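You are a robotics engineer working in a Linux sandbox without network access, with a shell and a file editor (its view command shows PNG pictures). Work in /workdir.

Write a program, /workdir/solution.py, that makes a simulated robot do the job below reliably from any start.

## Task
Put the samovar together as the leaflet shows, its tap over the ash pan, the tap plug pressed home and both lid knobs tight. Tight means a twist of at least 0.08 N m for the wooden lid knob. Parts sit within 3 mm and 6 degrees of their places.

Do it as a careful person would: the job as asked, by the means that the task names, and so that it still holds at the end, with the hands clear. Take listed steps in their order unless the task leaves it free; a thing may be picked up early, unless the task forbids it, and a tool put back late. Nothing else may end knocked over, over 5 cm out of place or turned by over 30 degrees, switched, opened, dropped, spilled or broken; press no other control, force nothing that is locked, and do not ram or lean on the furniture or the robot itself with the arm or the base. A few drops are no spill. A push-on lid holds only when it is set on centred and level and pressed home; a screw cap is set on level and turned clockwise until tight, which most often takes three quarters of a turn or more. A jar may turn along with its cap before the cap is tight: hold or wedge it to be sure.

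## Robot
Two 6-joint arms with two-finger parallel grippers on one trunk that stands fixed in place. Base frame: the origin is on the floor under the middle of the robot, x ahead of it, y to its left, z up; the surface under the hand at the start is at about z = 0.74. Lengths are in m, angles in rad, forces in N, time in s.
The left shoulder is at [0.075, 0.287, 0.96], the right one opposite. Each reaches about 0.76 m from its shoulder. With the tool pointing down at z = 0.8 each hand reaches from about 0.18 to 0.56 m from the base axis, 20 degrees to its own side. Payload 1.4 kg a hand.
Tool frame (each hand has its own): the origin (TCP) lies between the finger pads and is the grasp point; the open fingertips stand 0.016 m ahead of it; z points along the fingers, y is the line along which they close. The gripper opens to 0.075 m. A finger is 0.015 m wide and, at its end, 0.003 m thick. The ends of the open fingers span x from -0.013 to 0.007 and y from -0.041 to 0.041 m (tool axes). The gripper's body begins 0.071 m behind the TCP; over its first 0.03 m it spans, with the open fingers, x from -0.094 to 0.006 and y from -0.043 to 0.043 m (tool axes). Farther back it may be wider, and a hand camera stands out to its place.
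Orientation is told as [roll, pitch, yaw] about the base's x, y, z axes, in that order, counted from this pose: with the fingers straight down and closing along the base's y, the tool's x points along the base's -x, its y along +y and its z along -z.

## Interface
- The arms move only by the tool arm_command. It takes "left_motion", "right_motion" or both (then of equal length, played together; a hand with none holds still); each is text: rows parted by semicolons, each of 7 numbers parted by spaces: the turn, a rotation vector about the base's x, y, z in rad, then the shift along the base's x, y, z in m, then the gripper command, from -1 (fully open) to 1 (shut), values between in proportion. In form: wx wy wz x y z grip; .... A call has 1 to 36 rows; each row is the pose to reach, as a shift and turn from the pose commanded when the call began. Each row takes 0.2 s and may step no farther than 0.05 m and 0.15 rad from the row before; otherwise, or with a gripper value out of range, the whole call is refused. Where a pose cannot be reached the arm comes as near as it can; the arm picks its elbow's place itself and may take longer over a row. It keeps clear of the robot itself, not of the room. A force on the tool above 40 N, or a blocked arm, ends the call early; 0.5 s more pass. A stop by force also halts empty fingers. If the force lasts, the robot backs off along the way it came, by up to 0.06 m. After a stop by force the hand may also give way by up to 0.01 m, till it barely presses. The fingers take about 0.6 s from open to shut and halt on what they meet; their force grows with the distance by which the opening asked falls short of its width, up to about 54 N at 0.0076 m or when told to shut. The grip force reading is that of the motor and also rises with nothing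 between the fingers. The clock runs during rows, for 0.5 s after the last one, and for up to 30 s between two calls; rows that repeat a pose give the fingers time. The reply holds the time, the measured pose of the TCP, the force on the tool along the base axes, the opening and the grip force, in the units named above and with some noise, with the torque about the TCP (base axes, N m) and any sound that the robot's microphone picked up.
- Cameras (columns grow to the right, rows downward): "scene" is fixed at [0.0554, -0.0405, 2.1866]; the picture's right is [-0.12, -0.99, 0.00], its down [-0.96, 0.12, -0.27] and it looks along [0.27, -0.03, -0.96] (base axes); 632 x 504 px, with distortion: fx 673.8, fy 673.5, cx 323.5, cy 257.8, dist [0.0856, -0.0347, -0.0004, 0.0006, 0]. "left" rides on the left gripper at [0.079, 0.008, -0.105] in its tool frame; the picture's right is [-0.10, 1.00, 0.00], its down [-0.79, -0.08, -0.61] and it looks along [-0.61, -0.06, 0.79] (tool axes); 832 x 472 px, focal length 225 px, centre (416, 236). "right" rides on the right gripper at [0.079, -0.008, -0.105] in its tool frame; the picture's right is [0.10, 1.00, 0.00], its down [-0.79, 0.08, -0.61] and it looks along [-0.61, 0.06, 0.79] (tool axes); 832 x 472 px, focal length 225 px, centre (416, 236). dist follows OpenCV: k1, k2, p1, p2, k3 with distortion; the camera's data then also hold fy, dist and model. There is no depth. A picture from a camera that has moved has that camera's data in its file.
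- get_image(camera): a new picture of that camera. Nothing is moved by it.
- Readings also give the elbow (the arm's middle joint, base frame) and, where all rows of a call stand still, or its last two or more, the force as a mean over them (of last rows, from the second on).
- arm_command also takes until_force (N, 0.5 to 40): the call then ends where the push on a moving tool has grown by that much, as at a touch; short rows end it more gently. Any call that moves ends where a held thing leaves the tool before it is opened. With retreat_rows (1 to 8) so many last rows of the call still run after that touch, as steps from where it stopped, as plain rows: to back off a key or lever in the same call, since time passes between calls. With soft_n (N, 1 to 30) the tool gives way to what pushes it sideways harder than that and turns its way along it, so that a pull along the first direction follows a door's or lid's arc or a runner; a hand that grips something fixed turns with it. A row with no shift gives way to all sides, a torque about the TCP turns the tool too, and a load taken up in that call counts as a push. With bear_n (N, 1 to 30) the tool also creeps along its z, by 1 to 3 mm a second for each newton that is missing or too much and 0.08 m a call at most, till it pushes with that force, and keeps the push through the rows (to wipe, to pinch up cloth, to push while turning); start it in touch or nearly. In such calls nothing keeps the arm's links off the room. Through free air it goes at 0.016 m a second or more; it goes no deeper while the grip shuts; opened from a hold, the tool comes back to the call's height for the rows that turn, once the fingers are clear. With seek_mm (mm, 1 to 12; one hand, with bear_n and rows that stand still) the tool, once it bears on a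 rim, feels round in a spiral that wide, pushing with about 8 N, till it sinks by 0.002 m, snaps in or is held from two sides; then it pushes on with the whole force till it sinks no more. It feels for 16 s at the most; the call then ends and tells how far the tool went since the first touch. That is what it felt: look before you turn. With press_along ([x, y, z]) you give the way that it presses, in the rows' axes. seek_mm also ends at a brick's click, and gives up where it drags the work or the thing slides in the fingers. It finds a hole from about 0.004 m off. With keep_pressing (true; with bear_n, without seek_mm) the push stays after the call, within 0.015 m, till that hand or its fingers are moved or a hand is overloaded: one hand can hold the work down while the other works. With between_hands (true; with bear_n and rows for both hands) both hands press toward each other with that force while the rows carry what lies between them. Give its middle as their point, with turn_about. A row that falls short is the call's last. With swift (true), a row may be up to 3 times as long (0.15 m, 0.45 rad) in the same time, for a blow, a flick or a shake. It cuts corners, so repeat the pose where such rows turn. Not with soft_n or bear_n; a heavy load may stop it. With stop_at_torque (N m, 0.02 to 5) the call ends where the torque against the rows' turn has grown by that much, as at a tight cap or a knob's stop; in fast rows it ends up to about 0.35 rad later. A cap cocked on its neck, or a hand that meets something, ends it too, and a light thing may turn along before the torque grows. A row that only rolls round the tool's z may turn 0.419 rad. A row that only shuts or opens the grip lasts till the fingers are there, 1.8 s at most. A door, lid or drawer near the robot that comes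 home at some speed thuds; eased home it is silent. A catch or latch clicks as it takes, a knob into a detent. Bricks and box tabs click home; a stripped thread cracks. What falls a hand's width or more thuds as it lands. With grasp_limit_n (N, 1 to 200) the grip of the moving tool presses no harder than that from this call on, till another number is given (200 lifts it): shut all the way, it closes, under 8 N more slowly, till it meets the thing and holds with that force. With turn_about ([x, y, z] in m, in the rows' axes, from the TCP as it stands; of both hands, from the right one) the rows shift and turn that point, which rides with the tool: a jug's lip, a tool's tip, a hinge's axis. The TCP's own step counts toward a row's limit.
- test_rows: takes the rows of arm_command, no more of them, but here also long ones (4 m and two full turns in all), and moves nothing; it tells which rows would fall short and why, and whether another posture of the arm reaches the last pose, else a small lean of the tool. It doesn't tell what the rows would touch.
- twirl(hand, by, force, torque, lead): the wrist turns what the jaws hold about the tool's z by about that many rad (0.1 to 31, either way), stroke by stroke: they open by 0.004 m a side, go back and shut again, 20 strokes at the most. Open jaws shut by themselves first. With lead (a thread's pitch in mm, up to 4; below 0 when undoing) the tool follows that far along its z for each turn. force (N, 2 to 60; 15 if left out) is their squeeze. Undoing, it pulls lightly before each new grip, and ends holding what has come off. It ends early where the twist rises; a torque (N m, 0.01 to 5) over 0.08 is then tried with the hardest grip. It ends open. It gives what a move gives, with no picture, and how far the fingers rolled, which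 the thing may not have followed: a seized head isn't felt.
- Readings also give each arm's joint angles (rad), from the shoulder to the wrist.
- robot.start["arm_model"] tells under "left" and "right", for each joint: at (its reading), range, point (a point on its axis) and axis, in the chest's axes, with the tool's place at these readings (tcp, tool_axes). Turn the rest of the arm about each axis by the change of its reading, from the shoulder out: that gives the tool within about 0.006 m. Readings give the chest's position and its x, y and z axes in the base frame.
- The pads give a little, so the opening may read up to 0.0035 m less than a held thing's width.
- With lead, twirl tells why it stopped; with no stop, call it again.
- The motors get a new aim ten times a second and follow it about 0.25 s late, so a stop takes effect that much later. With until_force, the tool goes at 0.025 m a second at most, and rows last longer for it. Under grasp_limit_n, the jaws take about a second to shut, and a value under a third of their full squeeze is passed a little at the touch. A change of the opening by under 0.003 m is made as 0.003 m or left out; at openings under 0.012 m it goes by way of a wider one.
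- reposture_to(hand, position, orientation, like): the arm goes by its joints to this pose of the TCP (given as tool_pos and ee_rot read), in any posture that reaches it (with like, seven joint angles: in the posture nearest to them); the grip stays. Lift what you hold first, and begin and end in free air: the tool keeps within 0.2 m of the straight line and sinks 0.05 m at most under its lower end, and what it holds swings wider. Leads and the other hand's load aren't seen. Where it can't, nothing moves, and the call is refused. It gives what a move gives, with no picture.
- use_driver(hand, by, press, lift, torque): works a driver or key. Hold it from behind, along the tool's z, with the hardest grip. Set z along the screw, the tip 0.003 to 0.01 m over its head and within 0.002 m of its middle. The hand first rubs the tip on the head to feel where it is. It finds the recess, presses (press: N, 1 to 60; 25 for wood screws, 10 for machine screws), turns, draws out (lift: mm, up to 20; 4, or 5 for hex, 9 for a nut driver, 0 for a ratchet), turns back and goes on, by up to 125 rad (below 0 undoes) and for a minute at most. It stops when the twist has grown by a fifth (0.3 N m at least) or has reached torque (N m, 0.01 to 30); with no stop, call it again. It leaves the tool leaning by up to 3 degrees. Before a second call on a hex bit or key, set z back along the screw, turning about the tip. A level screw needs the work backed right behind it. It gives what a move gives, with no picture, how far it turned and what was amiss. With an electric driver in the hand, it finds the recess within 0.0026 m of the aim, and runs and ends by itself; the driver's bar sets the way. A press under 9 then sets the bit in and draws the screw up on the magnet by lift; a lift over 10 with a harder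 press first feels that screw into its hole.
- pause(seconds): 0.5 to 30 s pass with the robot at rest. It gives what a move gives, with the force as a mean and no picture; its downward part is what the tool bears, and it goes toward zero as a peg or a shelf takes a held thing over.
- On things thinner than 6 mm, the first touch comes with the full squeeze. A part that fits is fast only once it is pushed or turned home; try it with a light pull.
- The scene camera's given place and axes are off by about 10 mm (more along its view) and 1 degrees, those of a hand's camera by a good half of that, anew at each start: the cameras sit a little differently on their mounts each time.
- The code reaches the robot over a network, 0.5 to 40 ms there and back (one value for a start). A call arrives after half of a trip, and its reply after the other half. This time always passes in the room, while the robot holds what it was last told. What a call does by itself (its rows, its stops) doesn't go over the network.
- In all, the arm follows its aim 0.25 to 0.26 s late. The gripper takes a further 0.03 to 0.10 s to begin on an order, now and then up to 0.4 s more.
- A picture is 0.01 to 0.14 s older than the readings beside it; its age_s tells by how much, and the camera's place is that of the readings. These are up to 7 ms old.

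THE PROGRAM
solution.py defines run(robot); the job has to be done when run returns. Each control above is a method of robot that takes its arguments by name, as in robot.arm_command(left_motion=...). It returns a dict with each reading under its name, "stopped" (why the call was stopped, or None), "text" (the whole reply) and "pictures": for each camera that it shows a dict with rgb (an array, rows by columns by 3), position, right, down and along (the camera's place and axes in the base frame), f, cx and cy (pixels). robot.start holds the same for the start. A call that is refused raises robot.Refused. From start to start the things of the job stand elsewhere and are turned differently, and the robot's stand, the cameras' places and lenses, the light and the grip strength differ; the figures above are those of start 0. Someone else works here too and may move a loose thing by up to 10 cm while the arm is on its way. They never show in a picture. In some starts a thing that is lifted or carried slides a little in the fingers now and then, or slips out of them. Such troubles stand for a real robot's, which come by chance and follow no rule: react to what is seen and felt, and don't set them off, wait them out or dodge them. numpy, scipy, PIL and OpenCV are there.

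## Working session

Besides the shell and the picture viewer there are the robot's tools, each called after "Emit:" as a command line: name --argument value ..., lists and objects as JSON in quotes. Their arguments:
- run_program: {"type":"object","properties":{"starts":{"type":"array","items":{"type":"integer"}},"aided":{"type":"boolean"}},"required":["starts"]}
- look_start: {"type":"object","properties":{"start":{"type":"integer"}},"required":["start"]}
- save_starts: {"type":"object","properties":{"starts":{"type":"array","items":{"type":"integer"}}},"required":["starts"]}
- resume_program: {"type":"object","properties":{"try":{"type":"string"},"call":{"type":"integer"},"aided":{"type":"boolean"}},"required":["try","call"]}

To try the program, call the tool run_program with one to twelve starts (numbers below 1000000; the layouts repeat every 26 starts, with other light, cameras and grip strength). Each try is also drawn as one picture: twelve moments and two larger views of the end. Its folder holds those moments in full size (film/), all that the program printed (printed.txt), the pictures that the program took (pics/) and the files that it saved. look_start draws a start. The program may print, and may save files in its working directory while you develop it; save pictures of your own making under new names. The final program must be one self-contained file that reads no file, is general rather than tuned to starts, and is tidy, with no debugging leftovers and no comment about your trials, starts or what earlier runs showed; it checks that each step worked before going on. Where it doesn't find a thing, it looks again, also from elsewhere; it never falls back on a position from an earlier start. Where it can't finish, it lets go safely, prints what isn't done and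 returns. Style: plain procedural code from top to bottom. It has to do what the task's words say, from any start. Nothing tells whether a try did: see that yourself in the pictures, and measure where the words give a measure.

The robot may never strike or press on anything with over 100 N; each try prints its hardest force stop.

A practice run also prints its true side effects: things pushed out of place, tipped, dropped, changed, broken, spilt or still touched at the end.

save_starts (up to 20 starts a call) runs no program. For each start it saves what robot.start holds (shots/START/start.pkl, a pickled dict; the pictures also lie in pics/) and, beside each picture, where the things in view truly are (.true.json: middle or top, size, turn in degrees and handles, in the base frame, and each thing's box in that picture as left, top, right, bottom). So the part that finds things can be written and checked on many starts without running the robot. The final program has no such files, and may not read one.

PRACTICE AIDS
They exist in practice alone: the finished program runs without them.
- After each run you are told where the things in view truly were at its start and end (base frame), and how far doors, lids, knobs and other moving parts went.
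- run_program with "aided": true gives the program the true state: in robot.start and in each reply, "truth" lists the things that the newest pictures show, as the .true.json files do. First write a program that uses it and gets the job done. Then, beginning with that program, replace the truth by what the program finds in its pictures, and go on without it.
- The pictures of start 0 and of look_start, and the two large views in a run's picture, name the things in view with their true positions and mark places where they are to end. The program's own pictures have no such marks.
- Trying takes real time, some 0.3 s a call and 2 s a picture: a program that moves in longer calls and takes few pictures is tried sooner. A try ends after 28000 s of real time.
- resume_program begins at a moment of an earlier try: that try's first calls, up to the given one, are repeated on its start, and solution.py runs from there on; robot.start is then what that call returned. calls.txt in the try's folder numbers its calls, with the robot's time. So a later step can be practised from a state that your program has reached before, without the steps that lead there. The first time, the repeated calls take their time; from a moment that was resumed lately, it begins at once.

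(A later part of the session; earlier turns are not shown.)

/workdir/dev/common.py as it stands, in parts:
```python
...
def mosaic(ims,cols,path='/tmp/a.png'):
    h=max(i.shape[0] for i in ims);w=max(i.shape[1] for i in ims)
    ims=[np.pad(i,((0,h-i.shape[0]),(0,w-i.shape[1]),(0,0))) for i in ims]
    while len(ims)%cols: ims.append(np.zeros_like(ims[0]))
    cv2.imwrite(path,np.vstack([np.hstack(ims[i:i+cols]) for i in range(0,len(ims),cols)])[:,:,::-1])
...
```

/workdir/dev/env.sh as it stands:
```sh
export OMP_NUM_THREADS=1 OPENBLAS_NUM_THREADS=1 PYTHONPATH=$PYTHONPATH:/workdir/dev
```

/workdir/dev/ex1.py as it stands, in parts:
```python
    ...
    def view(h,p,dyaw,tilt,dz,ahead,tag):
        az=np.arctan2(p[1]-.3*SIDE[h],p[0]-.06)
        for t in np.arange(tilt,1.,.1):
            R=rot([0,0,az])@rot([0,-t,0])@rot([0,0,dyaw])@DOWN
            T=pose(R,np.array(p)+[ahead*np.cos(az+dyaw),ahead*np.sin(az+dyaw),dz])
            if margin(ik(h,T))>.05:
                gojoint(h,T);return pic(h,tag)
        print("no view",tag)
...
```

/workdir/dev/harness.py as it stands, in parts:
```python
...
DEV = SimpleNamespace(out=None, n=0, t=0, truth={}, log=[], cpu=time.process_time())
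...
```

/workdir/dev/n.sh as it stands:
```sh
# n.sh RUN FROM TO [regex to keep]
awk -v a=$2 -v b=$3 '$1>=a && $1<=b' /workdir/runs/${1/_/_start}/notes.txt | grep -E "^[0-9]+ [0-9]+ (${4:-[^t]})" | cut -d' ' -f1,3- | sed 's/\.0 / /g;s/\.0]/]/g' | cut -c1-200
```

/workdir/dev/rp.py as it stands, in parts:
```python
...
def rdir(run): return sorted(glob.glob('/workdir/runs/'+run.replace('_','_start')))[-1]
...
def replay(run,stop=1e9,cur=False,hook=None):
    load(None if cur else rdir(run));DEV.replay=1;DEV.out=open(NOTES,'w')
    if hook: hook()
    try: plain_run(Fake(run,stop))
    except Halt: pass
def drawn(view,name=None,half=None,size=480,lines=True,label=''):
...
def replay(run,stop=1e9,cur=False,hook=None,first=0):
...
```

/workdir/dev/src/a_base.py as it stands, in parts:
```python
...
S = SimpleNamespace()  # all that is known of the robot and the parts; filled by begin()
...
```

Emit:
run_program --starts '[47,26,32,33,40,41,42,43,44,45,46,51]' --aided true

```text
start 47: the program ran to its end; ended at 1454 s after 796 calls; force stops 0; side effects: none; picture: runs/035_start47/film.png
truly, at the start (base frame, m): samovar firebox middle [0.604, -0.021, 0.768], turned -98.0 degrees; ash pan middle [0.387, 0.186, 0.752], turned -115.0 degrees; fire grate middle [0.449, 0.48, 0.75], turned 145.0 degrees; brass boiler middle [0.605, 0.18, 0.826], turned -92.0 degrees; boiler lid middle [0.509, -0.224, 0.751], turned 23.0 degrees; teapot crown middle [0.474, 0.019, 0.759], turned 166.0 degrees; enamel teapot middle [0.532, -0.414, 0.778], turned -156.0 degrees; tea strainer middle [0.313, -0.215, 0.756], turned -152.0 degrees; enamel teapot lid middle [0.359, -0.096, 0.754], turned -26.0 degrees; tap plug middle [0.475, 0.371, 0.769],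 turned -77.0 degrees; wooden lid knob middle [0.288, -0.045, 0.751], turned 69.0 degrees; wooden lid knob middle [0.696, 0.314, 0.751], turned 101.0 degrees; key block middle [0.475, 0.371, 0.748], turned -77.0 degrees
truly, at the end (base frame, m): samovar firebox middle [0.321, 0.125, 0.768], turned -179.0 degrees; brass boiler middle [0.322, 0.151, 0.87], turned -179.0 degrees; boiler lid middle [0.322, 0.125, 0.924], turned 2.0 degrees; teapot crown middle [0.322, 0.126, 0.954], turned -89.0 degrees; enamel teapot middle [0.323, 0.126, 1.001], turned -179.0 degrees; tea strainer middle [0.323, 0.125, 1.026], turned -116.0 degrees; enamel teapot lid middle [0.324, 0.124, 1.05], turned -10.0 degrees; tap plug middle [0.32, 0.219, 0.857], turned 1.0 degrees; wooden lid knob middle [0.378, 0.127, 0.934], turned 160.0 degrees; wooden lid knob middle [0.266, 0.123, 0.934], turned 26.0 degrees; key block middle [0.476, 0.372, 0.748], turned -78.0 degrees
gauge [-0.1 0.9 -9.4] median 2.0 teapot(5mm -1deg) missing []
Trying again, since the pan is not where it was.
done 12 off: cap [-1.7 2.0 0.0] -0deg tilt0
calls 796 time 1453.9 cpu 189

start 26: the program ran to its end; ended at 1556 s after 837 calls; force stops 0; side effects: none; picture: runs/035_start26/film.png
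truly, at the start (base frame, m): samovar firebox middle [0.51, -0.035, 0.768], turned -98.0 degrees; ash pan middle [0.306, -0.049, 0.752], turned -87.0 degrees; fire grate middle [0.363, 0.367, 0.75], turned -149.0 degrees; brass boiler middle [0.623, 0.202, 0.826], turned -94.0 degrees; boiler lid middle [0.538, -0.219, 0.751], turned 94.0 degrees; teapot crown middle [0.321, -0.151, 0.759], turned -98.0 degrees; enamel teapot middle [0.459, -0.499, 0.778], turned -99.0 degrees; tea strainer middle [0.274, -0.442, 0.756], turned 140.0 degrees; enamel teapot lid middle [0.407, -0.291, 0.754], turned -91.0 degrees; tap plug middle [0.392, 0.201, 0.769], turned -119.0 degrees; wooden lid knob middle [0.29, 0.215, 0.751], turned 28.0 degrees; wooden lid knob middle [0.307, 0.093, 0.751], turned 18.0 degrees; key block middle [0.392, 0.201, 0.748], turned -119.0 degrees
truly, at the end (base frame, m): samovar firebox middle [0.313, -0.046, 0.768], turned 150.0 degrees; brass boiler middle [0.326, -0.021, 0.87], turned 151.0 degrees; boiler lid middle [0.314, -0.043, 0.924], turned 150.0 degrees; teapot crown middle [0.313, -0.044, 0.954], turned -83.0 degrees; enamel teapot middle [0.314, -0.043, 1.001], turned 151.0 degrees; tea strainer middle [0.314, -0.042, 1.026], turned -99.0 degrees; enamel teapot lid middle [0.314, -0.043, 1.05], turned -48.0 degrees; tap plug middle [0.36, 0.038, 0.857], turned 151.0 degrees; wooden lid knob middle [0.265, -0.015, 0.934], turned -29.0 degrees; wooden lid knob middle [0.362, -0.071, 0.934], turned -163.0 degrees; key block middle [0.395, 0.2, 0.748], turned -119.0 degrees
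gauge [-8.4 1.2 -0.4] median 1.3 teapot(7mm -0deg) missing []
Trying again, since the firebox does not sit right.
Trying again, since the firebox does not sit right.
done 12 off:
calls 837 time 1556.5 cpu 181

start 32: the program ran to its end; ended at 1419 s after 775 calls; force stops 0; side effects: none; picture: runs/035_start32/film.png
truly, at the start (base frame, m): samovar firebox middle [0.558, 0.023, 0.768], turned 146.0 degrees; ash pan middle [0.287, 0.085, 0.752], turned 66.0 degrees; fire grate middle [0.614, 0.444, 0.75], turned -129.0 degrees; brass boiler middle [0.579, 0.269, 0.826], turned -78.0 degrees; boiler lid middle [0.54, -0.167, 0.751], turned 179.0 degrees; teapot crown middle [0.36, 0.24, 0.759], turned 175.0 degrees; enamel teapot middle [0.449, -0.414, 0.778], turned 135.0 degrees; tea strainer middle [0.324, -0.245, 0.756], turned 8.0 degrees; enamel teapot lid middle [0.361, -0.135, 0.754], turned 140.0 degrees; tap plug middle [0.328, 0.324, 0.769], turned -63.0 degrees; wooden lid knob middle [0.424, 0.12, 0.751], turned -65.0 degrees; wooden lid knob middle [0.49, 0.542, 0.751], turned -125.0 degrees; key block middle [0.328, 0.324, 0.748], turned -63.0 degrees
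truly, at the end (base frame, m): samovar firebox middle [0.284, 0.056, 0.768], turned 179.0 degrees; ash pan middle [0.285, 0.08, 0.766], turned 180.0 degrees; brass boiler middle [0.287, 0.082, 0.87], turned 180.0 degrees; boiler lid middle [0.287, 0.057, 0.924], turned -179.0 degrees; teapot crown middle [0.286, 0.056, 0.954], turned 130.0 degrees; enamel teapot middle [0.287, 0.055, 1.001], turned 179.0 degrees; tea strainer middle [0.287, 0.056, 1.026], turned 29.0 degrees; enamel teapot lid middle [0.286, 0.056, 1.05], turned -179.0 degrees; tap plug middle [0.287, 0.15, 0.857], turned 0.0 degrees; wooden lid knob middle [0.231, 0.056, 0.934], turned -66.0 degrees; wooden lid knob middle [0.343, 0.057, 0.934], turned -1.0 degrees; key block middle [0.331, 0.324, 0.748], turned -63.0 degrees
gauge [-2.8 2.2 6.7] median 1.6 teapot(5mm 1deg) grate(4mm 0deg) missing []
done 12 off: boiler [-3.0 -0.1 0.0] 1deg tilt0
calls 775 time 1419.3 cpu 185

start 33: the program ran to its end; ended at 1403 s after 784 calls; force stops 0; side effects: none; picture: runs/035_start33/film.png
truly, at the start (base frame, m): samovar firebox middle [0.549, 0.105, 0.768], turned -169.0 degrees; ash pan middle [0.407, 0.059, 0.752], turned 8.0 degrees; fire grate middle [0.308, 0.482, 0.75], turned -8.0 degrees; brass boiler middle [0.551, 0.311, 0.826], turned -94.0 degrees; boiler lid middle [0.607, -0.119, 0.751], turned -171.0 degrees; teapot crown middle [0.378, -0.075, 0.759], turned 78.0 degrees; enamel teapot middle [0.623, -0.329, 0.778], turned -64.0 degrees; tea strainer middle [0.36, -0.237, 0.756], turned 102.0 degrees; enamel teapot lid middle [0.491, -0.282, 0.754], turned 88.0 degrees; tap plug middle [0.37, 0.37, 0.769], turned -61.0 degrees; wooden lid knob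 middle [0.364, 0.21, 0.751], turned 159.0 degrees; wooden lid knob middle [0.326, 0.139, 0.751], turned -94.0 degrees; key block middle [0.37, 0.37, 0.748], turned -61.0 degrees
truly, at the end (base frame, m): samovar firebox middle [0.321, 0.086, 0.768], turned -179.0 degrees; ash pan middle [0.323, 0.109, 0.766], turned -179.0 degrees; brass boiler middle [0.32, 0.113, 0.87], turned -179.0 degrees; boiler lid middle [0.32, 0.086, 0.924], turned -179.0 degrees; teapot crown middle [0.321, 0.088, 0.954], turned 58.0 degrees; enamel teapot middle [0.322, 0.089, 1.001], turned 180.0 degrees; tea strainer middle [0.322, 0.089, 1.026], turned 120.0 degrees; enamel teapot lid middle [0.323, 0.089, 1.05], turned 146.0 degrees; tap plug middle [0.319, 0.181, 0.857], turned 1.0 degrees; wooden lid knob middle [0.264, 0.085, 0.934], turned 85.0 degrees; wooden lid knob middle [0.376, 0.088, 0.934], turned -29.0 degrees; key block middle [0.371, 0.37, 0.748], turned -61.0 degrees
gauge [-4.3 -1.3 -6.9] median 1.5  missing []
Trying again, since the knob 1 is not where it was.
done 12 off: pan [-2.4 -0.2 -0.3] 0deg tilt0
calls 784 time 1402.8 cpu 180

start 40: the program ran to its end; ended at 1621 s after 902 calls; force stops 0; side effects: none; picture: runs/035_start40/film.png
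truly, at the start (base frame, m): samovar firebox middle [0.522, -0.014, 0.768], turned 14.0 degrees; ash pan middle [0.396, 0.169, 0.752], turned -85.0 degrees; fire grate middle [0.453, 0.433, 0.75], turned -99.0 degrees; brass boiler middle [0.618, 0.226, 0.826], turned -61.0 degrees; boiler lid middle [0.532, -0.179, 0.751], turned -86.0 degrees; teapot crown middle [0.39, 0.028, 0.759], turned -51.0 degrees; enamel teapot middle [0.555, -0.371, 0.778], turned -112.0 degrees; tea strainer middle [0.37, -0.375, 0.756], turned 167.0 degrees; enamel teapot lid middle [0.378, -0.155, 0.754], turned -26.0 degrees; tap plug middle [0.437, 0.319, 0.769], turned -96.0 degrees; wooden lid knob middle [0.311, 0.317, 0.751], turned -164.0 degrees; wooden lid knob middle [0.363, 0.261, 0.751], turned 89.0 degrees; key block middle [0.437, 0.319, 0.748], turned -96.0 degrees
truly, at the end (base frame, m): samovar firebox middle [0.332, -0.011, 0.768], turned 167.0 degrees; brass boiler middle [0.336, 0.016, 0.87], turned 167.0 degrees; boiler lid middle [0.331, -0.01, 0.924], turned -12.0 degrees; teapot crown middle [0.33, -0.01, 0.954], turned 10.0 degrees; enamel teapot middle [0.33, -0.01, 1.001], turned 168.0 degrees; tea strainer middle [0.331, -0.008, 1.026], turned -132.0 degrees; enamel teapot lid middle [0.33, -0.008, 1.05], turned 6.0 degrees; wooden lid knob middle [0.277, 0.002, 0.934], turned -103.0 degrees; wooden lid knob middle [0.386, -0.022, 0.934], turned -120.0 degrees; key block middle [0.436, 0.318, 0.748], turned -96.0 degrees
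gauge [-6.8 -0.6 -20.6] median 1.4 teapot(5mm -1deg) missing []
done 12 off: boiler [2.2 -1.2 0.0] 0deg tilt0 strainer [-1.3 -2.2 0.0] 0deg tilt0
calls 902 time 1621.0 cpu 173

start 41: the program ran to its end; ended at 633 s after 411 calls; force stops 0; side effects: sam key is still touched; picture: runs/035_start41/film.png
truly, at the start (base frame, m): samovar firebox middle [0.523, -0.041, 0.768], turned -18.0 degrees; ash pan middle [0.341, 0.156, 0.752], turned 2.0 degrees; fire grate middle [0.623, 0.404, 0.75], turned 52.0 degrees; brass boiler middle [0.557, 0.192, 0.826], turned -83.0 degrees; boiler lid middle [0.565, -0.225, 0.751], turned -83.0 degrees; teapot crown middle [0.344, -0.147, 0.759], turned -65.0 degrees; enamel teapot middle [0.539, -0.419, 0.778], turned -10.0 degrees; tea strainer middle [0.392, 0.016, 0.756], turned -29.0 degrees; enamel teapot lid middle [0.406, -0.26, 0.754], turned -109.0 degrees; tap plug middle [0.521, 0.347, 0.769], turned -57.0 degrees; wooden lid knob middle [0.334, 0.275, 0.751], turned -142.0 degrees; wooden lid knob middle [0.457, 0.417, 0.751], turned 149.0 degrees; key block middle [0.521, 0.347, 0.748], turned -57.0 degrees
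truly, at the end (base frame, m): samovar firebox middle [0.325, 0.143, 0.768], turned -179.0 degrees; ash pan middle [0.323, 0.166, 0.766], turned -179.0 degrees; fire grate middle [0.326, 0.143, 0.794], turned 4.0 degrees; brass boiler middle [0.328, 0.169, 0.87], turned 171.0 degrees; boiler lid middle [0.565, -0.225, 0.751], turned -83.0 degrees; teapot crown middle [0.344, -0.147, 0.759], turned -65.0 degrees; enamel teapot middle [0.539, -0.419, 0.778], turned -10.0 degrees; tea strainer middle [0.392, 0.016, 0.756], turned -29.0 degrees; enamel teapot lid middle [0.406, -0.26, 0.754], turned -109.0 degrees; tap plug middle [0.298, 0.245, 0.902], turned 2.0 degrees; wooden lid knob middle [0.313, 0.456, 0.751], turned -112.0 degrees; wooden lid knob middle [0.457, 0.417, 0.751], turned 149.0 degrees; key block middle [0.522, 0.347, 0.748], turned -57.0 degrees
gauge [-9.9 6.1 -10.6] median 2.1 teapot(6mm -0deg) missing []
Trying again, since the plug does not go in.
Trying again, since the left arm fell short.
Trying again, since the left arm fell short.
Trying again, since the left arm fell short.
Trying again, since the left arm fell short.
Trying again, since the left arm fell short.
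Trying again, since the left arm fell short.
sert DEV.troubles < 7  # DEV
                                                           ^^^^^^^^^^^^^^^^
AssertionError

done 4 off: boiler [1.1 -0.3 0.0] -10deg tilt0
calls 411 time 633.4 cpu 118

start 42: the program ran to its end; ended at 1759 s after 1003 calls; force stops 0; side effects: none; picture: runs/035_start42/film.png
truly, at the start (base frame, m): samovar firebox middle [0.595, 0.059, 0.768], turned 23.0 degrees; ash pan middle [0.399, 0.088, 0.752], turned -21.0 degrees; fire grate middle [0.373, 0.219, 0.75], turned 92.0 degrees; brass boiler middle [0.616, 0.26, 0.826], turned -88.0 degrees; boiler lid middle [0.527, -0.127, 0.751], turned 84.0 degrees; teapot crown middle [0.314, -0.096, 0.759], turned -24.0 degrees; enamel teapot middle [0.551, -0.378, 0.778], turned -112.0 degrees; tea strainer middle [0.34, -0.319, 0.756], turned 5.0 degrees; enamel teapot lid middle [0.372, -0.224, 0.754], turned 53.0 degrees; tap plug middle [0.367, 0.295, 0.769], turned -100.0 degrees; wooden lid knob middle [0.305, 0.2, 0.751], turned 97.0 degrees; wooden lid knob middle [0.447, 0.226, 0.751], turned -59.0 degrees; key block middle [0.367, 0.295, 0.748], turned -100.0 degrees
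truly, at the end (base frame, m): samovar firebox middle [0.337, -0.052, 0.768], turned 166.0 degrees; brass boiler middle [0.341, -0.028, 0.87], turned 166.0 degrees; boiler lid middle [0.334, -0.053, 0.924], turned 166.0 degrees; teapot crown middle [0.334, -0.053, 0.954], turned -9.0 degrees; enamel teapot middle [0.334, -0.053, 1.001], turned 167.0 degrees; tea strainer middle [0.335, -0.053, 1.026], turned 97.0 degrees; enamel teapot lid middle [0.335, -0.053, 1.05], turned 86.0 degrees; tap plug middle [0.358, 0.038, 0.857], turned 165.0 degrees; wooden lid knob middle [0.388, -0.067, 0.934], turned 144.0 degrees; wooden lid knob middle [0.279, -0.039, 0.934], turned 151.0 degrees; key block middle [0.369, 0.294, 0.748], turned -100.0 degrees
gauge [-10.2 -0.4 -8.5] median 2.0 teapot(7mm -1deg) missing []
Trying again, since the crown is not where it was.
done 12 off: boiler [1.9 1.7 0.0] 0deg tilt0
calls 1003 time 1759.5 cpu 202

start 43: the program ran to its end; ended at 1670 s after 942 calls; force stops 0; side effects: none; picture: runs/035_start43/film.png
truly, at the start (base frame, m): samovar firebox middle [0.506, 0.115, 0.768], turned -63.0 degrees; ash pan middle [0.482, 0.388, 0.752], turned -87.0 degrees; fire grate middle [0.605, 0.593, 0.75], turned 173.0 degrees; brass boiler middle [0.689, 0.334, 0.826], turned -91.0 degrees; boiler lid middle [0.621, -0.067, 0.751], turned -168.0 degrees; teapot crown middle [0.373, -0.269, 0.759], turned -8.0 degrees; enamel teapot middle [0.552, -0.29, 0.778], turned -106.0 degrees; tea strainer middle [0.374, 0.052, 0.756], turned 161.0 degrees; enamel teapot lid middle [0.381, -0.112, 0.754], turned -15.0 degrees; tap plug middle [0.364, 0.346, 0.769], turned -91.0 degrees; wooden lid knob middle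 [0.428, 0.249, 0.751], turned 22.0 degrees; wooden lid knob middle [0.631, 0.509, 0.751], turned 35.0 degrees; key block middle [0.364, 0.346, 0.748], turned -91.0 degrees
truly, at the end (base frame, m): samovar firebox middle [0.365, 0.088, 0.768], turned -179.0 degrees; ash pan middle [0.365, 0.111, 0.766], turned -179.0 degrees; brass boiler middle [0.365, 0.113, 0.87], turned -178.0 degrees; boiler lid middle [0.365, 0.087, 0.924], turned -178.0 degrees; teapot crown middle [0.368, 0.087, 0.954], turned 32.0 degrees; enamel teapot middle [0.369, 0.087, 1.001], turned -176.0 degrees; tea strainer middle [0.369, 0.086, 1.026], turned 164.0 degrees; enamel teapot lid middle [0.369, 0.086, 1.05], turned -13.0 degrees; tap plug middle [0.364, 0.181, 0.857], turned -177.0 degrees; wooden lid knob middle [0.309, 0.085, 0.934], turned 39.0 degrees; wooden lid knob middle [0.421, 0.088, 0.934], turned 94.0 degrees; key block middle [0.366, 0.346, 0.748], turned -91.0 degrees
gauge [-7.3 -2.8 -13.0] median 1.8 boiler(5mm -0deg) missing []
Trying again, since the left arm stopped in row 10 (left hand): the held thing left the tool.
done 12 off:
calls 942 time 1669.6 cpu 174

start 44: the program ran to its end; ended at 1764 s after 972 calls; force stops 0; side effects: none; picture: runs/035_start44/film.png
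truly, at the start (base frame, m): samovar firebox middle [0.542, 0.024, 0.768], turned -60.0 degrees; ash pan middle [0.366, 0.068, 0.752], turned -139.0 degrees; fire grate middle [0.571, 0.437, 0.75], turned 97.0 degrees; brass boiler middle [0.573, 0.265, 0.826], turned -100.0 degrees; boiler lid middle [0.557, -0.166, 0.751], turned 161.0 degrees; teapot crown middle [0.39, -0.135, 0.759], turned 25.0 degrees; enamel teapot middle [0.533, -0.379, 0.778], turned -143.0 degrees; tea strainer middle [0.328, -0.382, 0.756], turned -22.0 degrees; enamel teapot lid middle [0.366, -0.253, 0.754], turned -123.0 degrees; tap plug middle [0.326, 0.312, 0.769], turned -94.0 degrees; wooden lid knob middle [0.307, 0.233, 0.751], turned 161.0 degrees; wooden lid knob middle [0.505, 0.532, 0.751], turned -39.0 degrees; key block middle [0.326, 0.312, 0.748], turned -94.0 degrees
truly, at the end (base frame, m): samovar firebox middle [0.334, 0.042, 0.768], turned 165.0 degrees; brass boiler middle [0.341, 0.066, 0.87], turned 165.0 degrees; boiler lid middle [0.335, 0.041, 0.924], turned 165.0 degrees; teapot crown middle [0.335, 0.041, 0.954], turned 57.0 degrees; enamel teapot middle [0.335, 0.042, 1.001], turned 166.0 degrees; tea strainer middle [0.335, 0.043, 1.026], turned 84.0 degrees; enamel teapot lid middle [0.335, 0.043, 1.05], turned -76.0 degrees; tap plug middle [0.36, 0.131, 0.859], turned 174.0 degrees; wooden lid knob middle [0.281, 0.055, 0.934], turned 138.0 degrees; wooden lid knob middle [0.389, 0.027, 0.934], turned 111.0 degrees; key block middle [0.329, 0.312, 0.748], turned -94.0 degrees
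gauge [-12.8 1.4 -5.3] median 2.5 strainer(4mm -0deg) missing []
Trying again, since the left arm stopped in row 7 (left hand): the held thing left the tool.
Trying again, since the knob 2 is not where it was.
Trying again, since the right arm stopped in row 13 (right hand): the held thing left the tool.
done 12 off: plug [-1.5 0.1 1.0] 9deg tilt0
calls 972 time 1763.7 cpu 181

start 45: the program ran to its end; ended at 1639 s after 917 calls; force stops 0; side effects: none; picture: runs/035_start45/film.png
truly, at the start (base frame, m): samovar firebox middle [0.568, 0.059, 0.768], turned 85.0 degrees; ash pan middle [0.525, 0.262, 0.752], turned 158.0 degrees; fire grate middle [0.388, 0.183, 0.75], turned 39.0 degrees; brass boiler middle [0.746, 0.264, 0.826], turned -172.0 degrees; boiler lid middle [0.48, -0.168, 0.751], turned 3.0 degrees; teapot crown middle [0.321, -0.153, 0.759], turned 122.0 degrees; enamel teapot middle [0.459, -0.42, 0.778], turned 0.0 degrees; tea strainer middle [0.435, 0.035, 0.756], turned -46.0 degrees; enamel teapot lid middle [0.328, -0.385, 0.754], turned 87.0 degrees; tap plug middle [0.458, 0.386, 0.769], turned -52.0 degrees; wooden lid knob middle [0.598, 0.392, 0.751], turned -152.0 degrees; wooden lid knob middle [0.318, 0.097, 0.751], turned 135.0 degrees; key block middle [0.458, 0.386, 0.748], turned -52.0 degrees
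truly, at the end (base frame, m): samovar firebox middle [0.328, 0.099, 0.768], turned 180.0 degrees; ash pan middle [0.329, 0.122, 0.766], turned 180.0 degrees; brass boiler middle [0.327, 0.123, 0.87], turned 179.0 degrees; boiler lid middle [0.327, 0.097, 0.924], turned -1.0 degrees; teapot crown middle [0.326, 0.097, 0.954], turned 136.0 degrees; enamel teapot middle [0.326, 0.096, 1.001], turned 179.0 degrees; tea strainer middle [0.326, 0.094, 1.026], turned -119.0 degrees; enamel teapot lid middle [0.326, 0.093, 1.05], turned 161.0 degrees; tap plug middle [0.329, 0.191, 0.857], turned -2.0 degrees; wooden lid knob middle [0.271, 0.098, 0.934], turned -107.0 degrees; wooden lid knob middle [0.383, 0.097, 0.934], turned 75.0 degrees; key block middle [0.458, 0.386, 0.748], turned -52.0 degrees
gauge [-15.0 -3.2 10.5] median 2.1 teapot(7mm 2deg) knob 2(4mm 0deg) missing []
Trying again, since no hand could get at the pan and bring it to its place.
Trying again, since the strainer does not go in.
done 12 off: boiler [1.5 2.0 0.0] -1deg tilt0 cap [-0.8 3.0 0.0] -0deg tilt0
calls 917 time 1638.8 cpu 197

start 46: the program ran to its end; ended at 1278 s after 647 calls; force stops 0; side effects: none; picture: runs/035_start46/film.png
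truly, at the start (base frame, m): samovar firebox middle [0.542, -0.007, 0.768], turned -83.0 degrees; ash pan middle [0.318, 0.208, 0.752], turned -52.0 degrees; fire grate middle [0.567, 0.397, 0.75], turned -168.0 degrees; brass boiler middle [0.59, 0.201, 0.826], turned 92.0 degrees; boiler lid middle [0.543, -0.179, 0.751], turned 7.0 degrees; teapot crown middle [0.408, -0.115, 0.759], turned 168.0 degrees; enamel teapot middle [0.538, -0.411, 0.778], turned 51.0 degrees; tea strainer middle [0.344, -0.302, 0.756], turned -81.0 degrees; enamel teapot lid middle [0.259, 0.045, 0.754], turned 41.0 degrees; tap plug middle [0.44, 0.34, 0.769], turned -104.0 degrees; wooden lid knob middle [0.382, 0.026, 0.751], turned -91.0 degrees; wooden lid knob middle [0.453, 0.189, 0.751], turned -77.0 degrees; key block middle [0.44, 0.34, 0.748], turned -104.0 degrees
truly, at the end (base frame, m): samovar firebox middle [0.317, 0.136, 0.768], turned -180.0 degrees; ash pan middle [0.316, 0.159, 0.766], turned -180.0 degrees; brass boiler middle [0.306, 0.123, 0.882], turned 136.0 degrees; boiler lid middle [0.281, 0.095, 0.929], turned -102.0 degrees; teapot crown middle [0.408, -0.115, 0.759], turned 168.0 degrees; enamel teapot middle [0.538, -0.411, 0.778], turned 51.0 degrees; tea strainer middle [0.344, -0.302, 0.756], turned -81.0 degrees; enamel teapot lid middle [0.323, -0.063, 0.754], turned 71.0 degrees; tap plug middle [0.353, 0.172, 0.883], turned 136.0 degrees; wooden lid knob middle [0.268, 0.04, 0.93], turned -136.0 degrees; wooden lid knob middle [0.291, 0.148, 0.949], turned 75.0 degrees; key block middle [0.44, 0.339, 0.748], turned -104.0 degrees
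gauge [-12.0 3.3 -1.2] median 1.6  missing []
Trying again, since the left arm stopped in row 5 (left hand): the held thing left the tool.
Trying again, since the left arm stopped in row 4 (left hand): the held thing left the tool.
Trying again, since the left arm stopped in row 6 (left hand): the held thing left the tool.
Trying again, since the knob 2 is not seen in its place.
Trying again, since the knob 2 is not where it was.
Trying again, since the knob 2 was not found.
Trying again, since the knob 2 is not where it was.
sert DEV.troubles < 7  # DEV
                                                           ^^^^^^^^^^^^^^^^
AssertionError

done 7 off: boiler [29.1 31.7 -6.0] -44deg tilt11 plug [0.2 -0.1 31.0] 0deg tilt11 lid [-1.5 11.5 -7.0] -58deg tilt11 knob 1 [109.9 1.2 25.0] 0deg tilt11
calls 647 time 1278.2 cpu 153

start 51: the program ran to its end; ended at 1435 s after 774 calls; force stops 0; side effects: none; picture: runs/035_start51/film.png
truly, at the start (base frame, m): samovar firebox middle [0.537, 0.047, 0.768], turned 159.0 degrees; ash pan middle [0.417, 0.219, 0.752], turned -52.0 degrees; fire grate middle [0.531, 0.376, 0.75], turned 52.0 degrees; brass boiler middle [0.733, 0.273, 0.826], turned 95.0 degrees; boiler lid middle [0.529, -0.199, 0.751], turned 172.0 degrees; teapot crown middle [0.384, -0.087, 0.759], turned 120.0 degrees; enamel teapot middle [0.496, -0.428, 0.778], turned -32.0 degrees; tea strainer middle [0.383, 0.021, 0.756], turned -33.0 degrees; enamel teapot lid middle [0.36, -0.288, 0.754], turned 166.0 degrees; tap plug middle [0.405, 0.368, 0.769], turned -58.0 degrees; wooden lid knob middle [0.312, 0.018, 0.751], turned 26.0 degrees; wooden lid knob middle [0.306, 0.251, 0.751], turned 99.0 degrees; key block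 middle [0.405, 0.368, 0.748], turned -58.0 degrees
truly, at the end (base frame, m): samovar firebox middle [0.325, 0.134, 0.768], turned -180.0 degrees; ash pan middle [0.324, 0.157, 0.766], turned -180.0 degrees; brass boiler middle [0.324, 0.158, 0.87], turned -179.0 degrees; boiler lid middle [0.324, 0.134, 0.924], turned 180.0 degrees; teapot crown middle [0.325, 0.132, 0.954], turned 135.0 degrees; enamel teapot middle [0.326, 0.132, 1.001], turned -179.0 degrees; tea strainer middle [0.327, 0.131, 1.026], turned -46.0 degrees; enamel teapot lid middle [0.327, 0.13, 1.05], turned -162.0 degrees; wooden lid knob middle [0.268, 0.134, 0.934], turned 42.0 degrees; wooden lid knob middle [0.38, 0.134, 0.934], turned -172.0 degrees; key block middle [0.406, 0.368, 0.748], turned -58.0 degrees
gauge [-20.7 2.6 5.6] median 2.5 teapot(5mm 1deg) boiler(5mm 0deg) grate(4mm -0deg) plug(3mm -7deg) missing []
Trying again, since the knob 1 is not where it was.
done 12 off: cap [-1.7 2.0 0.0] -0deg tilt0
calls 774 time 1435.1 cpu 177
```

```bash
cd /workdir/dev; . env.sh; grep -n "CHECKPOINT" ../runs/035_start41/notes.txt | tail -2; ./n.sh 035_41 315 411 'plan|grip|hold|versus|entered|TROUBLE|REPLY|steer' | cut -c1-170 | tail -90
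```

```text
648:176 313 CHECKPOINT boiler
746:213 372 CHECKPOINT plug
315 hold plug 5.10 [2.2 0.1 -0.7] [-0.2 -53.2 -0.3] tilt 25.76 z 212.67 mass 0.02
318 hold plug 5.10 [2.3 0.1 -0.7] [-0.2 -53.2 -0.3] tilt 25.83 z 212.72 mass 0.02
321 hold plug 5.10 [1 0.1 -2.7] [-0.3 -48.5 -0.3] tilt 3.99 z 116.55 mass 0.02
321 steer left [0.9 0.8 0.7] [-0.5 3.3 0.6] 2.76
324 hold plug 5.10 [1 0.1 -2.7] [-0.3 -48.5 -0.3] tilt 0.75 z 115.79 mass 0.02
324 steer left [1 0.7 1.5] [0.1 -0.2 -0] 1.32
327 hold plug 5.10 [1 0.1 -2.7] [-0.3 -48.5 -0.3] tilt 1.11 z 117.57 mass 0.02
327 steer left [0.3 0.3 -0.3] [0.2 0.2 -0.2] 0.54
327 versus plug true [20.7 -92.7 65] yaw -178 tilt 50 mine [-1.8 -92.8 73] [0.5 1.3 0.2]
328 entered [-2.9 0.1 19.5]
332 versus plug true [15.6 -92.4 56] yaw -173 tilt 53 mine [-15.7 -93.5 63.9] [0.3 4.2 0.6]
335 hold plug 5.10 [1 0.1 -2.7] [-0.3 -48.5 -0.3] tilt 0.50 z 119.33 mass 0.02
335 steer left [2.9 -0.7 -2.1] [-0.3 -1.2 -0.1] 4.13
338 hold plug 5.10 [3.1 0.4 -10.1] [-0.5 -59 -0.2] tilt 10.03 z 110.54 mass 0.02
338 steer left [-2.8 -0.6 6.7] [-1.4 -10.7 -0.5] 9.03
341 hold plug 5.10 [-2.6 0.3 -10] [-0.7 -50.6 -0.2] tilt 8.46 z 121.64 mass 0.02
341 steer left [-2.6 0.7 -4.4] [1.2 7.6 -0.6] 5.13
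344 hold plug 5.10 [-2.6 0.3 -10] [-0.7 -50.6 -0.2] tilt 1.27 z 114.01 mass 0.02
344 steer left [2.1 -0.3 3.2] [0.3 0.3 -0.5] 1.79
347 hold plug 5.10 [-0.5 0.7 -16.9] [-0.8 -61.6 -0.1] tilt 10.53 z 108.95 mass 0.02
347 steer left [-2.5 -0.6 8.3] [-1.3 -11.2 -0.4] 9.49
350 hold plug 5.10 [-5.6 0.4 -16.6] [-1 -53.4 -0.1] tilt 8.24 z 127.90 mass 0.02
350 steer left [-6.3 3.4 -10.7] [3.2 6.6 -0.1] 6.60
353 hold plug 5.10 [-5.6 0.4 -16.6] [-1 -53.4 -0.1] tilt 0.19 z 114.24 mass 0.02
353 versus plug true [44.8 -91.8 64] yaw -176 tilt 54 mine [0.9 -93.6 69.7] [-0.3 0.5 -0.4]
354 entered [5.8 -1.2 10.2]
355 REPLY arm_command None ["left hand out of reach, approached as far as the arm can: row 11 (row 11: the arm would meet the robot's body; short by 0.004 m and 0.017 rad
355 TROUBLE the left arm fell short
357 hold plug 5.10 [-5.6 0.5 -16.6] [-1 -53.4 -0.1] tilt 2.24 z 131.22 mass 0.02
360 hold plug 5.10 [-5.7 0.4 -16.6] [-1 -53.4 -0.1] tilt 2.28 z 131.10 mass 0.02
363 hold plug 5.10 [-5.7 0.4 -16.6] [-1 -53.4 -0.1] tilt 0.42 z 119.69 mass 0.02
363 steer left [-0.2 -8.3 -2.4] [-0.2 -1 -1.8] 9.60
366 hold plug 5.10 [-5.7 0.4 -16.5] [-1 -53.4 -0.1] tilt 0.92 z 116.49 mass 0.02
366 steer left [1.2 -0 0.8] [0.3 -0.2 -0.2] 1.10
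369 hold plug 5.10 [-5.7 0.4 -16.5] [-1 -53.4 -0.1] tilt 0.90 z 116.36 mass 0.02
369 steer left [0.3 1.2 0.9] [-0 0.1 0.3] 1.56
372 hold plug 5.10 [-5.7 0.4 -16.5] [-1 -53.4 -0.1] tilt 1.17 z 117.47 mass 0.02
372 steer left [0 0.8 -0.2] [0.2 0.3 0.3] 0.89
372 versus plug true [41.9 -92.3 67] yaw -175 tilt 54 mine [-2.1 -92.4 72.9] [0.5 1.4 -0.3]
373 entered [2.8 0.3 12.6]
374 REPLY arm_command None ["left hand out of reach, approached as far as the arm can: row 10 (row 10: the arm would meet the robot's body; short by 0.004 m and 0 rad)", 
374 TROUBLE the left arm fell short
376 hold plug 5.10 [-5.7 0.4 -16.5] [-1 -53.4 -0.1] tilt 0.99 z 135.63 mass 0.02
378 hold plug 5.10 [-5.7 0.4 -16.6] [-1 -53.4 -0.1] tilt 0.99 z 135.67 mass 0.02
381 hold plug 5.10 [-5.7 0.4 -16.5] [-1 -53.4 -0.1] tilt 0.63 z 118.88 mass 0.02
381 steer left [2.8 4.1 -1.5] [-0 -1.1 0.6] 5.79
384 hold plug 5.10 [-4.9 0.4 -15.1] [-1.1 -52.9 -0.2] tilt 1.63 z 120.07 mass 0.02
384 steer left [0 -0.4 -2.7] [-0.4 0.9 0] 1.68
387 hold plug 5.10 [-1.8 0.4 -11.2] [-1.3 -59.8 -0.3] tilt 5.68 z 117.15 mass 0.02
387 steer left [4.8 -0.1 0.2] [-1 -6.3 -0.2] 6.49
390 hold plug 5.10 [-1.8 0.4 -11.2] [-1.3 -59.8 -0.3] tilt 1.11 z 117.11 mass 0.02
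390 steer left [1.1 -1.8 0.2] [-0.3 -1.8 -0.3] 2.52
393 hold plug 5.10 [-2.4 0.2 -11.1] [-1.5 -58.5 -0.3] tilt 1.22 z 120.65 mass 0.02
393 steer left [-1.3 0.7 -3.3] [0.3 0.3 -0.1] 1.33
396 hold plug 5.10 [3.8 0.2 -5.9] [-1.6 -73.3 -0.4] tilt 15.43 z 110.86 mass 0.02
396 steer left [10.1 0.7 6.3] [-2.8 -15.9 -0.4] 13.21
399 hold plug 5.10 [3.8 0.2 -5.9] [-1.6 -73.3 -0.4] tilt 15.19 z 110.03 mass 0.02
399 versus plug true [34.1 -94.5 60] yaw -176 tilt 58 mine [4.7 -94.8 65.8] [-1.1 -14.7 2.5]
400 entered [7.9 -0 11.1]
401 REPLY arm_command None ["left hand out of reach, approached as far as the arm can: row 3 (row 3: the arm would meet the robot's body; short by 0.003 m and 0.035 rad)"
401 TROUBLE the left arm fell short
402 REPLY arm_command None ["left hand out of reach, approached as far as the arm can: row 1 (row 1: the arm would meet the robot's body; short by 0.004 m and 0.017 rad)"
402 TROUBLE the left arm fell short
404 hold plug 5.10 [0.4 0.2 -5.1] [-1.7 -72 -0.3] tilt 8.72 z 221.42 mass 0.02
406 hold plug 5.10 [0.9 0.2 -2.8] [-1.8 -79.6 -0.4] tilt 2.65 z 221.30 mass 0.02
410 hold plug 5.10 [0.9 0.2 -1.7] [-1.9 -84.1 -0.5] tilt 1.18 z 232.10 mass 0.02
410 steer left [7.1 -0.8 -115] [0.5 -0.1 0.1] 47.30
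411 REPLY arm_command None ["left hand out of reach, approached as far as the arm can: row 25 (row 25: the arm would meet the robot's body; short by 0.004 m and 0.017 rad
411 TROUBLE the left arm fell short
```

```bash
cd /workdir/dev; . env.sh; ./n.sh 035_41 213 275 'plan|grip|hold|slide|versus|entered|TROUBLE|REPLY|steer|vant|track plug' | cut -c1-150 | head -70; cat > /tmp/a.py <<'E'
exec(open('rp.py').read())
L=[int(l.split()[0]) for l in open(rdir('035_41')+'/notes.txt') if ' hold plug' in l]
ims=[]
def hook():
    global check_hold
    c0=check_hold
    def check_hold(hand,*cams):
        r=c0(hand,*cams)
        for h in (*cams,hand):
            if len(ims)<16: ims.append(drawn(S.view[h],'plug',size=400,label='%d %s'%(DEV.n,h)))
        return r
replay('035_41',L[9],hook=hook,first=213);mosaic(ims,4)
E
python /tmp/a.py
```

```text
213 versus boiler true [-0.4 1 44] yaw 0 tilt 0 mine [-0.4 1.1 44.7] [0.3 -0.1 0.5]
213 plan plug -1.20 left 0.00 True [31.5 24] [1 61 -34 65 -1 60] [-12 15 21 56 -0 -11]
216 track plug True 0.52 0.95 0.85 128.05 0.42 [0.4 -0.2 -0.1 0.1 0.3 0.1]
218 track plug True 0.50 0.91 0.86 134.77 0.81 [0.2 0.3 -0.1 0.1 0.3 -0.1]
218 steer left [-1.1 0.2 0.9] [0.1 -0.3 -0.3] 0.56
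220 track plug True 0.49 0.87 0.87 151.27 0.92 [-0.4 -0.1 0.3 -0.5 0.1 -0.6]
220 steer left [-0.1 0.7 -0.5] [-0.1 -0.1 -0] 0.64
221 grip plug 5.10 5.50 55.00
222 track plug False 0.16 0.78 0.28 21.65 0.49 [-0.4 -0.1 0 -0.6 -2.4 0.3]
224 track plug True 0.66 0.99 0.41 53.19 1.14 [-1.4 -0.2 2 -2.1 12.7 0.3]
224 slide plug 0.61 0.66 0.12 [1.2 -0.2 2] [-0.1 -3.3 0]
224 hold plug 5.10 [-0.2 0.1 0.6] [0.2 -0.3 0] tilt 0.50 z 38.65 mass 0.02
226 track plug True 0.61 0.95 0.41 49.06 1.03 [-1.2 -0.1 2.2 -1.1 7.2 -0]
226 slide plug 0.56 0.60 0.12 [1.4 -0.1 2.2] [-0.1 -3.6 0]
226 hold plug 5.10 [-0.2 0.1 0.6] [0.2 -0.3 0] tilt 0.33 z 133.11 mass 0.02
226 vantage right 0.35 18.94 3.29
229 track plug True 0.63 0.65 0.62 47.96 0.61 [-0.2 -0 1.8 0.4 5.6 -0.1]
229 track plug True 0.59 0.94 0.41 48.74 0.87 [-0.8 -0.1 0.4 -1.6 2 0.1]
229 slide plug 1.06 1.26 0.12 [1.6 -0.1 2.2] [-0.1 -3.6 0]
229 track plug True 0.65 0.67 0.62 45.09 0.23 [0.1 -0.1 -0.1 0.3 2.7 -0.1]
229 track plug True 0.60 0.94 0.41 47.18 0.34 [-0.3 -0 0.2 -0.5 0.2 0.1]
229 slide plug 1.26 1.25 0.04 [-0.2 -0 0.1] [-0 0.2 0]
229 track plug True 0.65 0.67 0.62 45.09 0.22 [0 -0.1 -0 0.4 1.8 -0.1]
229 hold plug 5.10 [1.4 -0.1 2.8] [0.1 -3.7 0] tilt 3.61 z 135.20 mass 0.02
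232 track plug True 0.59 0.70 0.43 32.51 0.71 [-0.8 0.1 1.2 1.2 14.2 -0.1]
232 track plug True 0.60 0.80 0.41 39.50 0.76 [-0.6 -0.1 1 -1.8 12.3 -0]
232 slide plug 1.11 1.27 0.04 [1.1 -0.1 2.1] [-0 -2.5 0]
232 track plug True 0.65 0.70 0.39 28.06 0.27 [-0.3 -0 -0 0.9 9.3 -0.1]
232 track plug True 0.61 0.80 0.41 39.72 0.18 [-0.1 -0 -0.2 -1.1 4.1 -0]
232 slide plug 1.27 1.25 0.04 [-0.4 -0 -0.2] [-0 0.8 -0]
232 track plug True 0.66 0.69 0.39 29.00 0.24 [-0.2 0 -0.1 0.8 6.3 -0.1]
232 hold plug 5.10 [2.2 -0.1 4.8] [0.1 -5.9 0] tilt 2.15 z 120.08 mass 0.02
232 steer left [3.3 -0.3 -3.4] [-0.1 -3.2 0.1] 5.51
235 track plug True 0.54 0.68 0.36 24.67 0.74 [-1 0.1 -0.6 0.6 11.3 -0.1]
235 track plug True 0.51 0.60 0.40 43.99 2.19 [-1.9 -0.1 2.1 -1.8 34.9 -0.1]
235 slide plug 0.61 0.57 0.04 [2 -0.1 1.3] [-0.1 -5.3 0]
235 hold plug 5.10 [2.2 -0.1 4.6] [0.1 -5.9 0] tilt 1.13 z 118.40 mass 0.02
235 steer left [-0.8 -0.1 -1.7] [0.4 -0.3 0] 0.87
235 versus plug true [-2.2 -94 69] yaw -180 tilt 7 mine [-2.9 -93.3 74.4] [0.7 0.8 -0]
236 entered [1.5 -2.1 12.2]
240 versus plug true [1.8 -93 55] yaw -180 tilt 6 mine [1.4 -94.9 58.3] [-0.6 -0.2 0]
243 track plug True 0.60 0.80 0.31 22.36 0.13 [-0.1 -0 -0 0.4 4.5 0]
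243 track plug True 0.59 0.79 0.41 38.55 0.21 [-0.3 -0 0.1 -0.2 6.4 -0]
243 slide plug 1.18 1.21 0.06 [-0.3 -0 0.1] [0 0.6 0]
243 track plug True 0.58 0.80 0.31 23.28 0.12 [-0.1 -0 -0 0.3 3.2 0]
243 hold plug 5.10 [2.1 -0.1 4.6] [0.2 -5.7 0] tilt 0.34 z 119.12 mass 0.02
243 steer left [2.4 -0.1 -2.4] [-0.3 -0.9 0.2] 3.61
246 track plug True 0.44 0.75 0.31 17.69 0.86 [-3.4 0.2 -0.7 -0.1 -0.4 -0]
246 track plug True 0.58 0.58 0.35 38.97 1.04 [-1.5 -0.2 0.9 -1.1 9.5 -0]
246 slide plug 0.59 0.58 0.06 [0.2 -0 -0.4] [-0.1 -7.5 0]
246 hold plug 5.10 [2.1 -0.1 4.6] [0.2 -5.7 0] tilt 1.28 z 116.40 mass 0.02
246 steer left [-0 0.5 0.3] [-0.1 0.1 0.2] 0.57
246 versus plug true [0.8 -92 66] yaw -180 tilt 7 mine [-2.2 -92.8 72.4] [0.2 1.2 -0.2]
247 entered [-0.4 -5.7 18.2]
251 versus plug true [0.1 -89 71] yaw -178 tilt 7 mine [-2.6 -99.7 66.6] [-1.3 1 0.2]
254 track plug True 0.38 0.57 0.30 34.38 0.98 [-0.5 0.1 -3 -0.5 -1.4 -0.1]
254 track plug True 0.38 0.78 0.52 46.99 0.35 [-0 -0 0 1.7 -7.4 0.1]
254 slide plug 0.62 0.78 0.06 [4.9 -0 -2.8] [0.1 -8.5 0]
254 track plug True 0.41 0.50 0.31 35.81 0.51 [-0.4 0.1 0.1 -0.4 -5.2 -0.1]
254 track plug True 0.48 0.80 0.54 55.14 0.89 [-0.8 -0.1 0.5 0.7 4.4 0]
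254 slide plug 0.78 0.92 0.04 [1.5 -0 0.5] [0 -4 0]
254 track plug True 0.41 0.49 0.31 36.95 0.59 [-0.7 0.1 -0.1 -0.1 1.6 -0.1]
254 track plug True 0.50 0.81 0.53 51.36 1.25 [-1.2 -0.1 0.7 0.4 15.5 -0.1]
254 slide plug 0.92 1.00 0.04 [0.8 -0 0.3] [0 -3 0]
254 track plug True 0.47 0.56 0.30 29.78 0.49 [-0.3 0 -0.2 -0.3 -1.9 -0.1]
254 hold plug 5.10 [9.1 -0.1 3.3] [0.3 -21.3 0] tilt 15.52 z 116.86 mass 0.02
254 steer left [11.7 1 -0.1] [-0.1 -16.6 -2.4] 16.46
257 track plug True 0.72 0.71 0.34 45.06 1.62 [-5.8 0.1 4.2 -0.7 14.9 -0.2]
257 slide plug 0.35 0.73 0.04 [-5.8 0.1 4.2] [-0 0.9 -0]
257 track plug True 0.73 0.70 0.34 45.97 0.39 [-1.1 0 -1 -1 8.3 -0.1]
```

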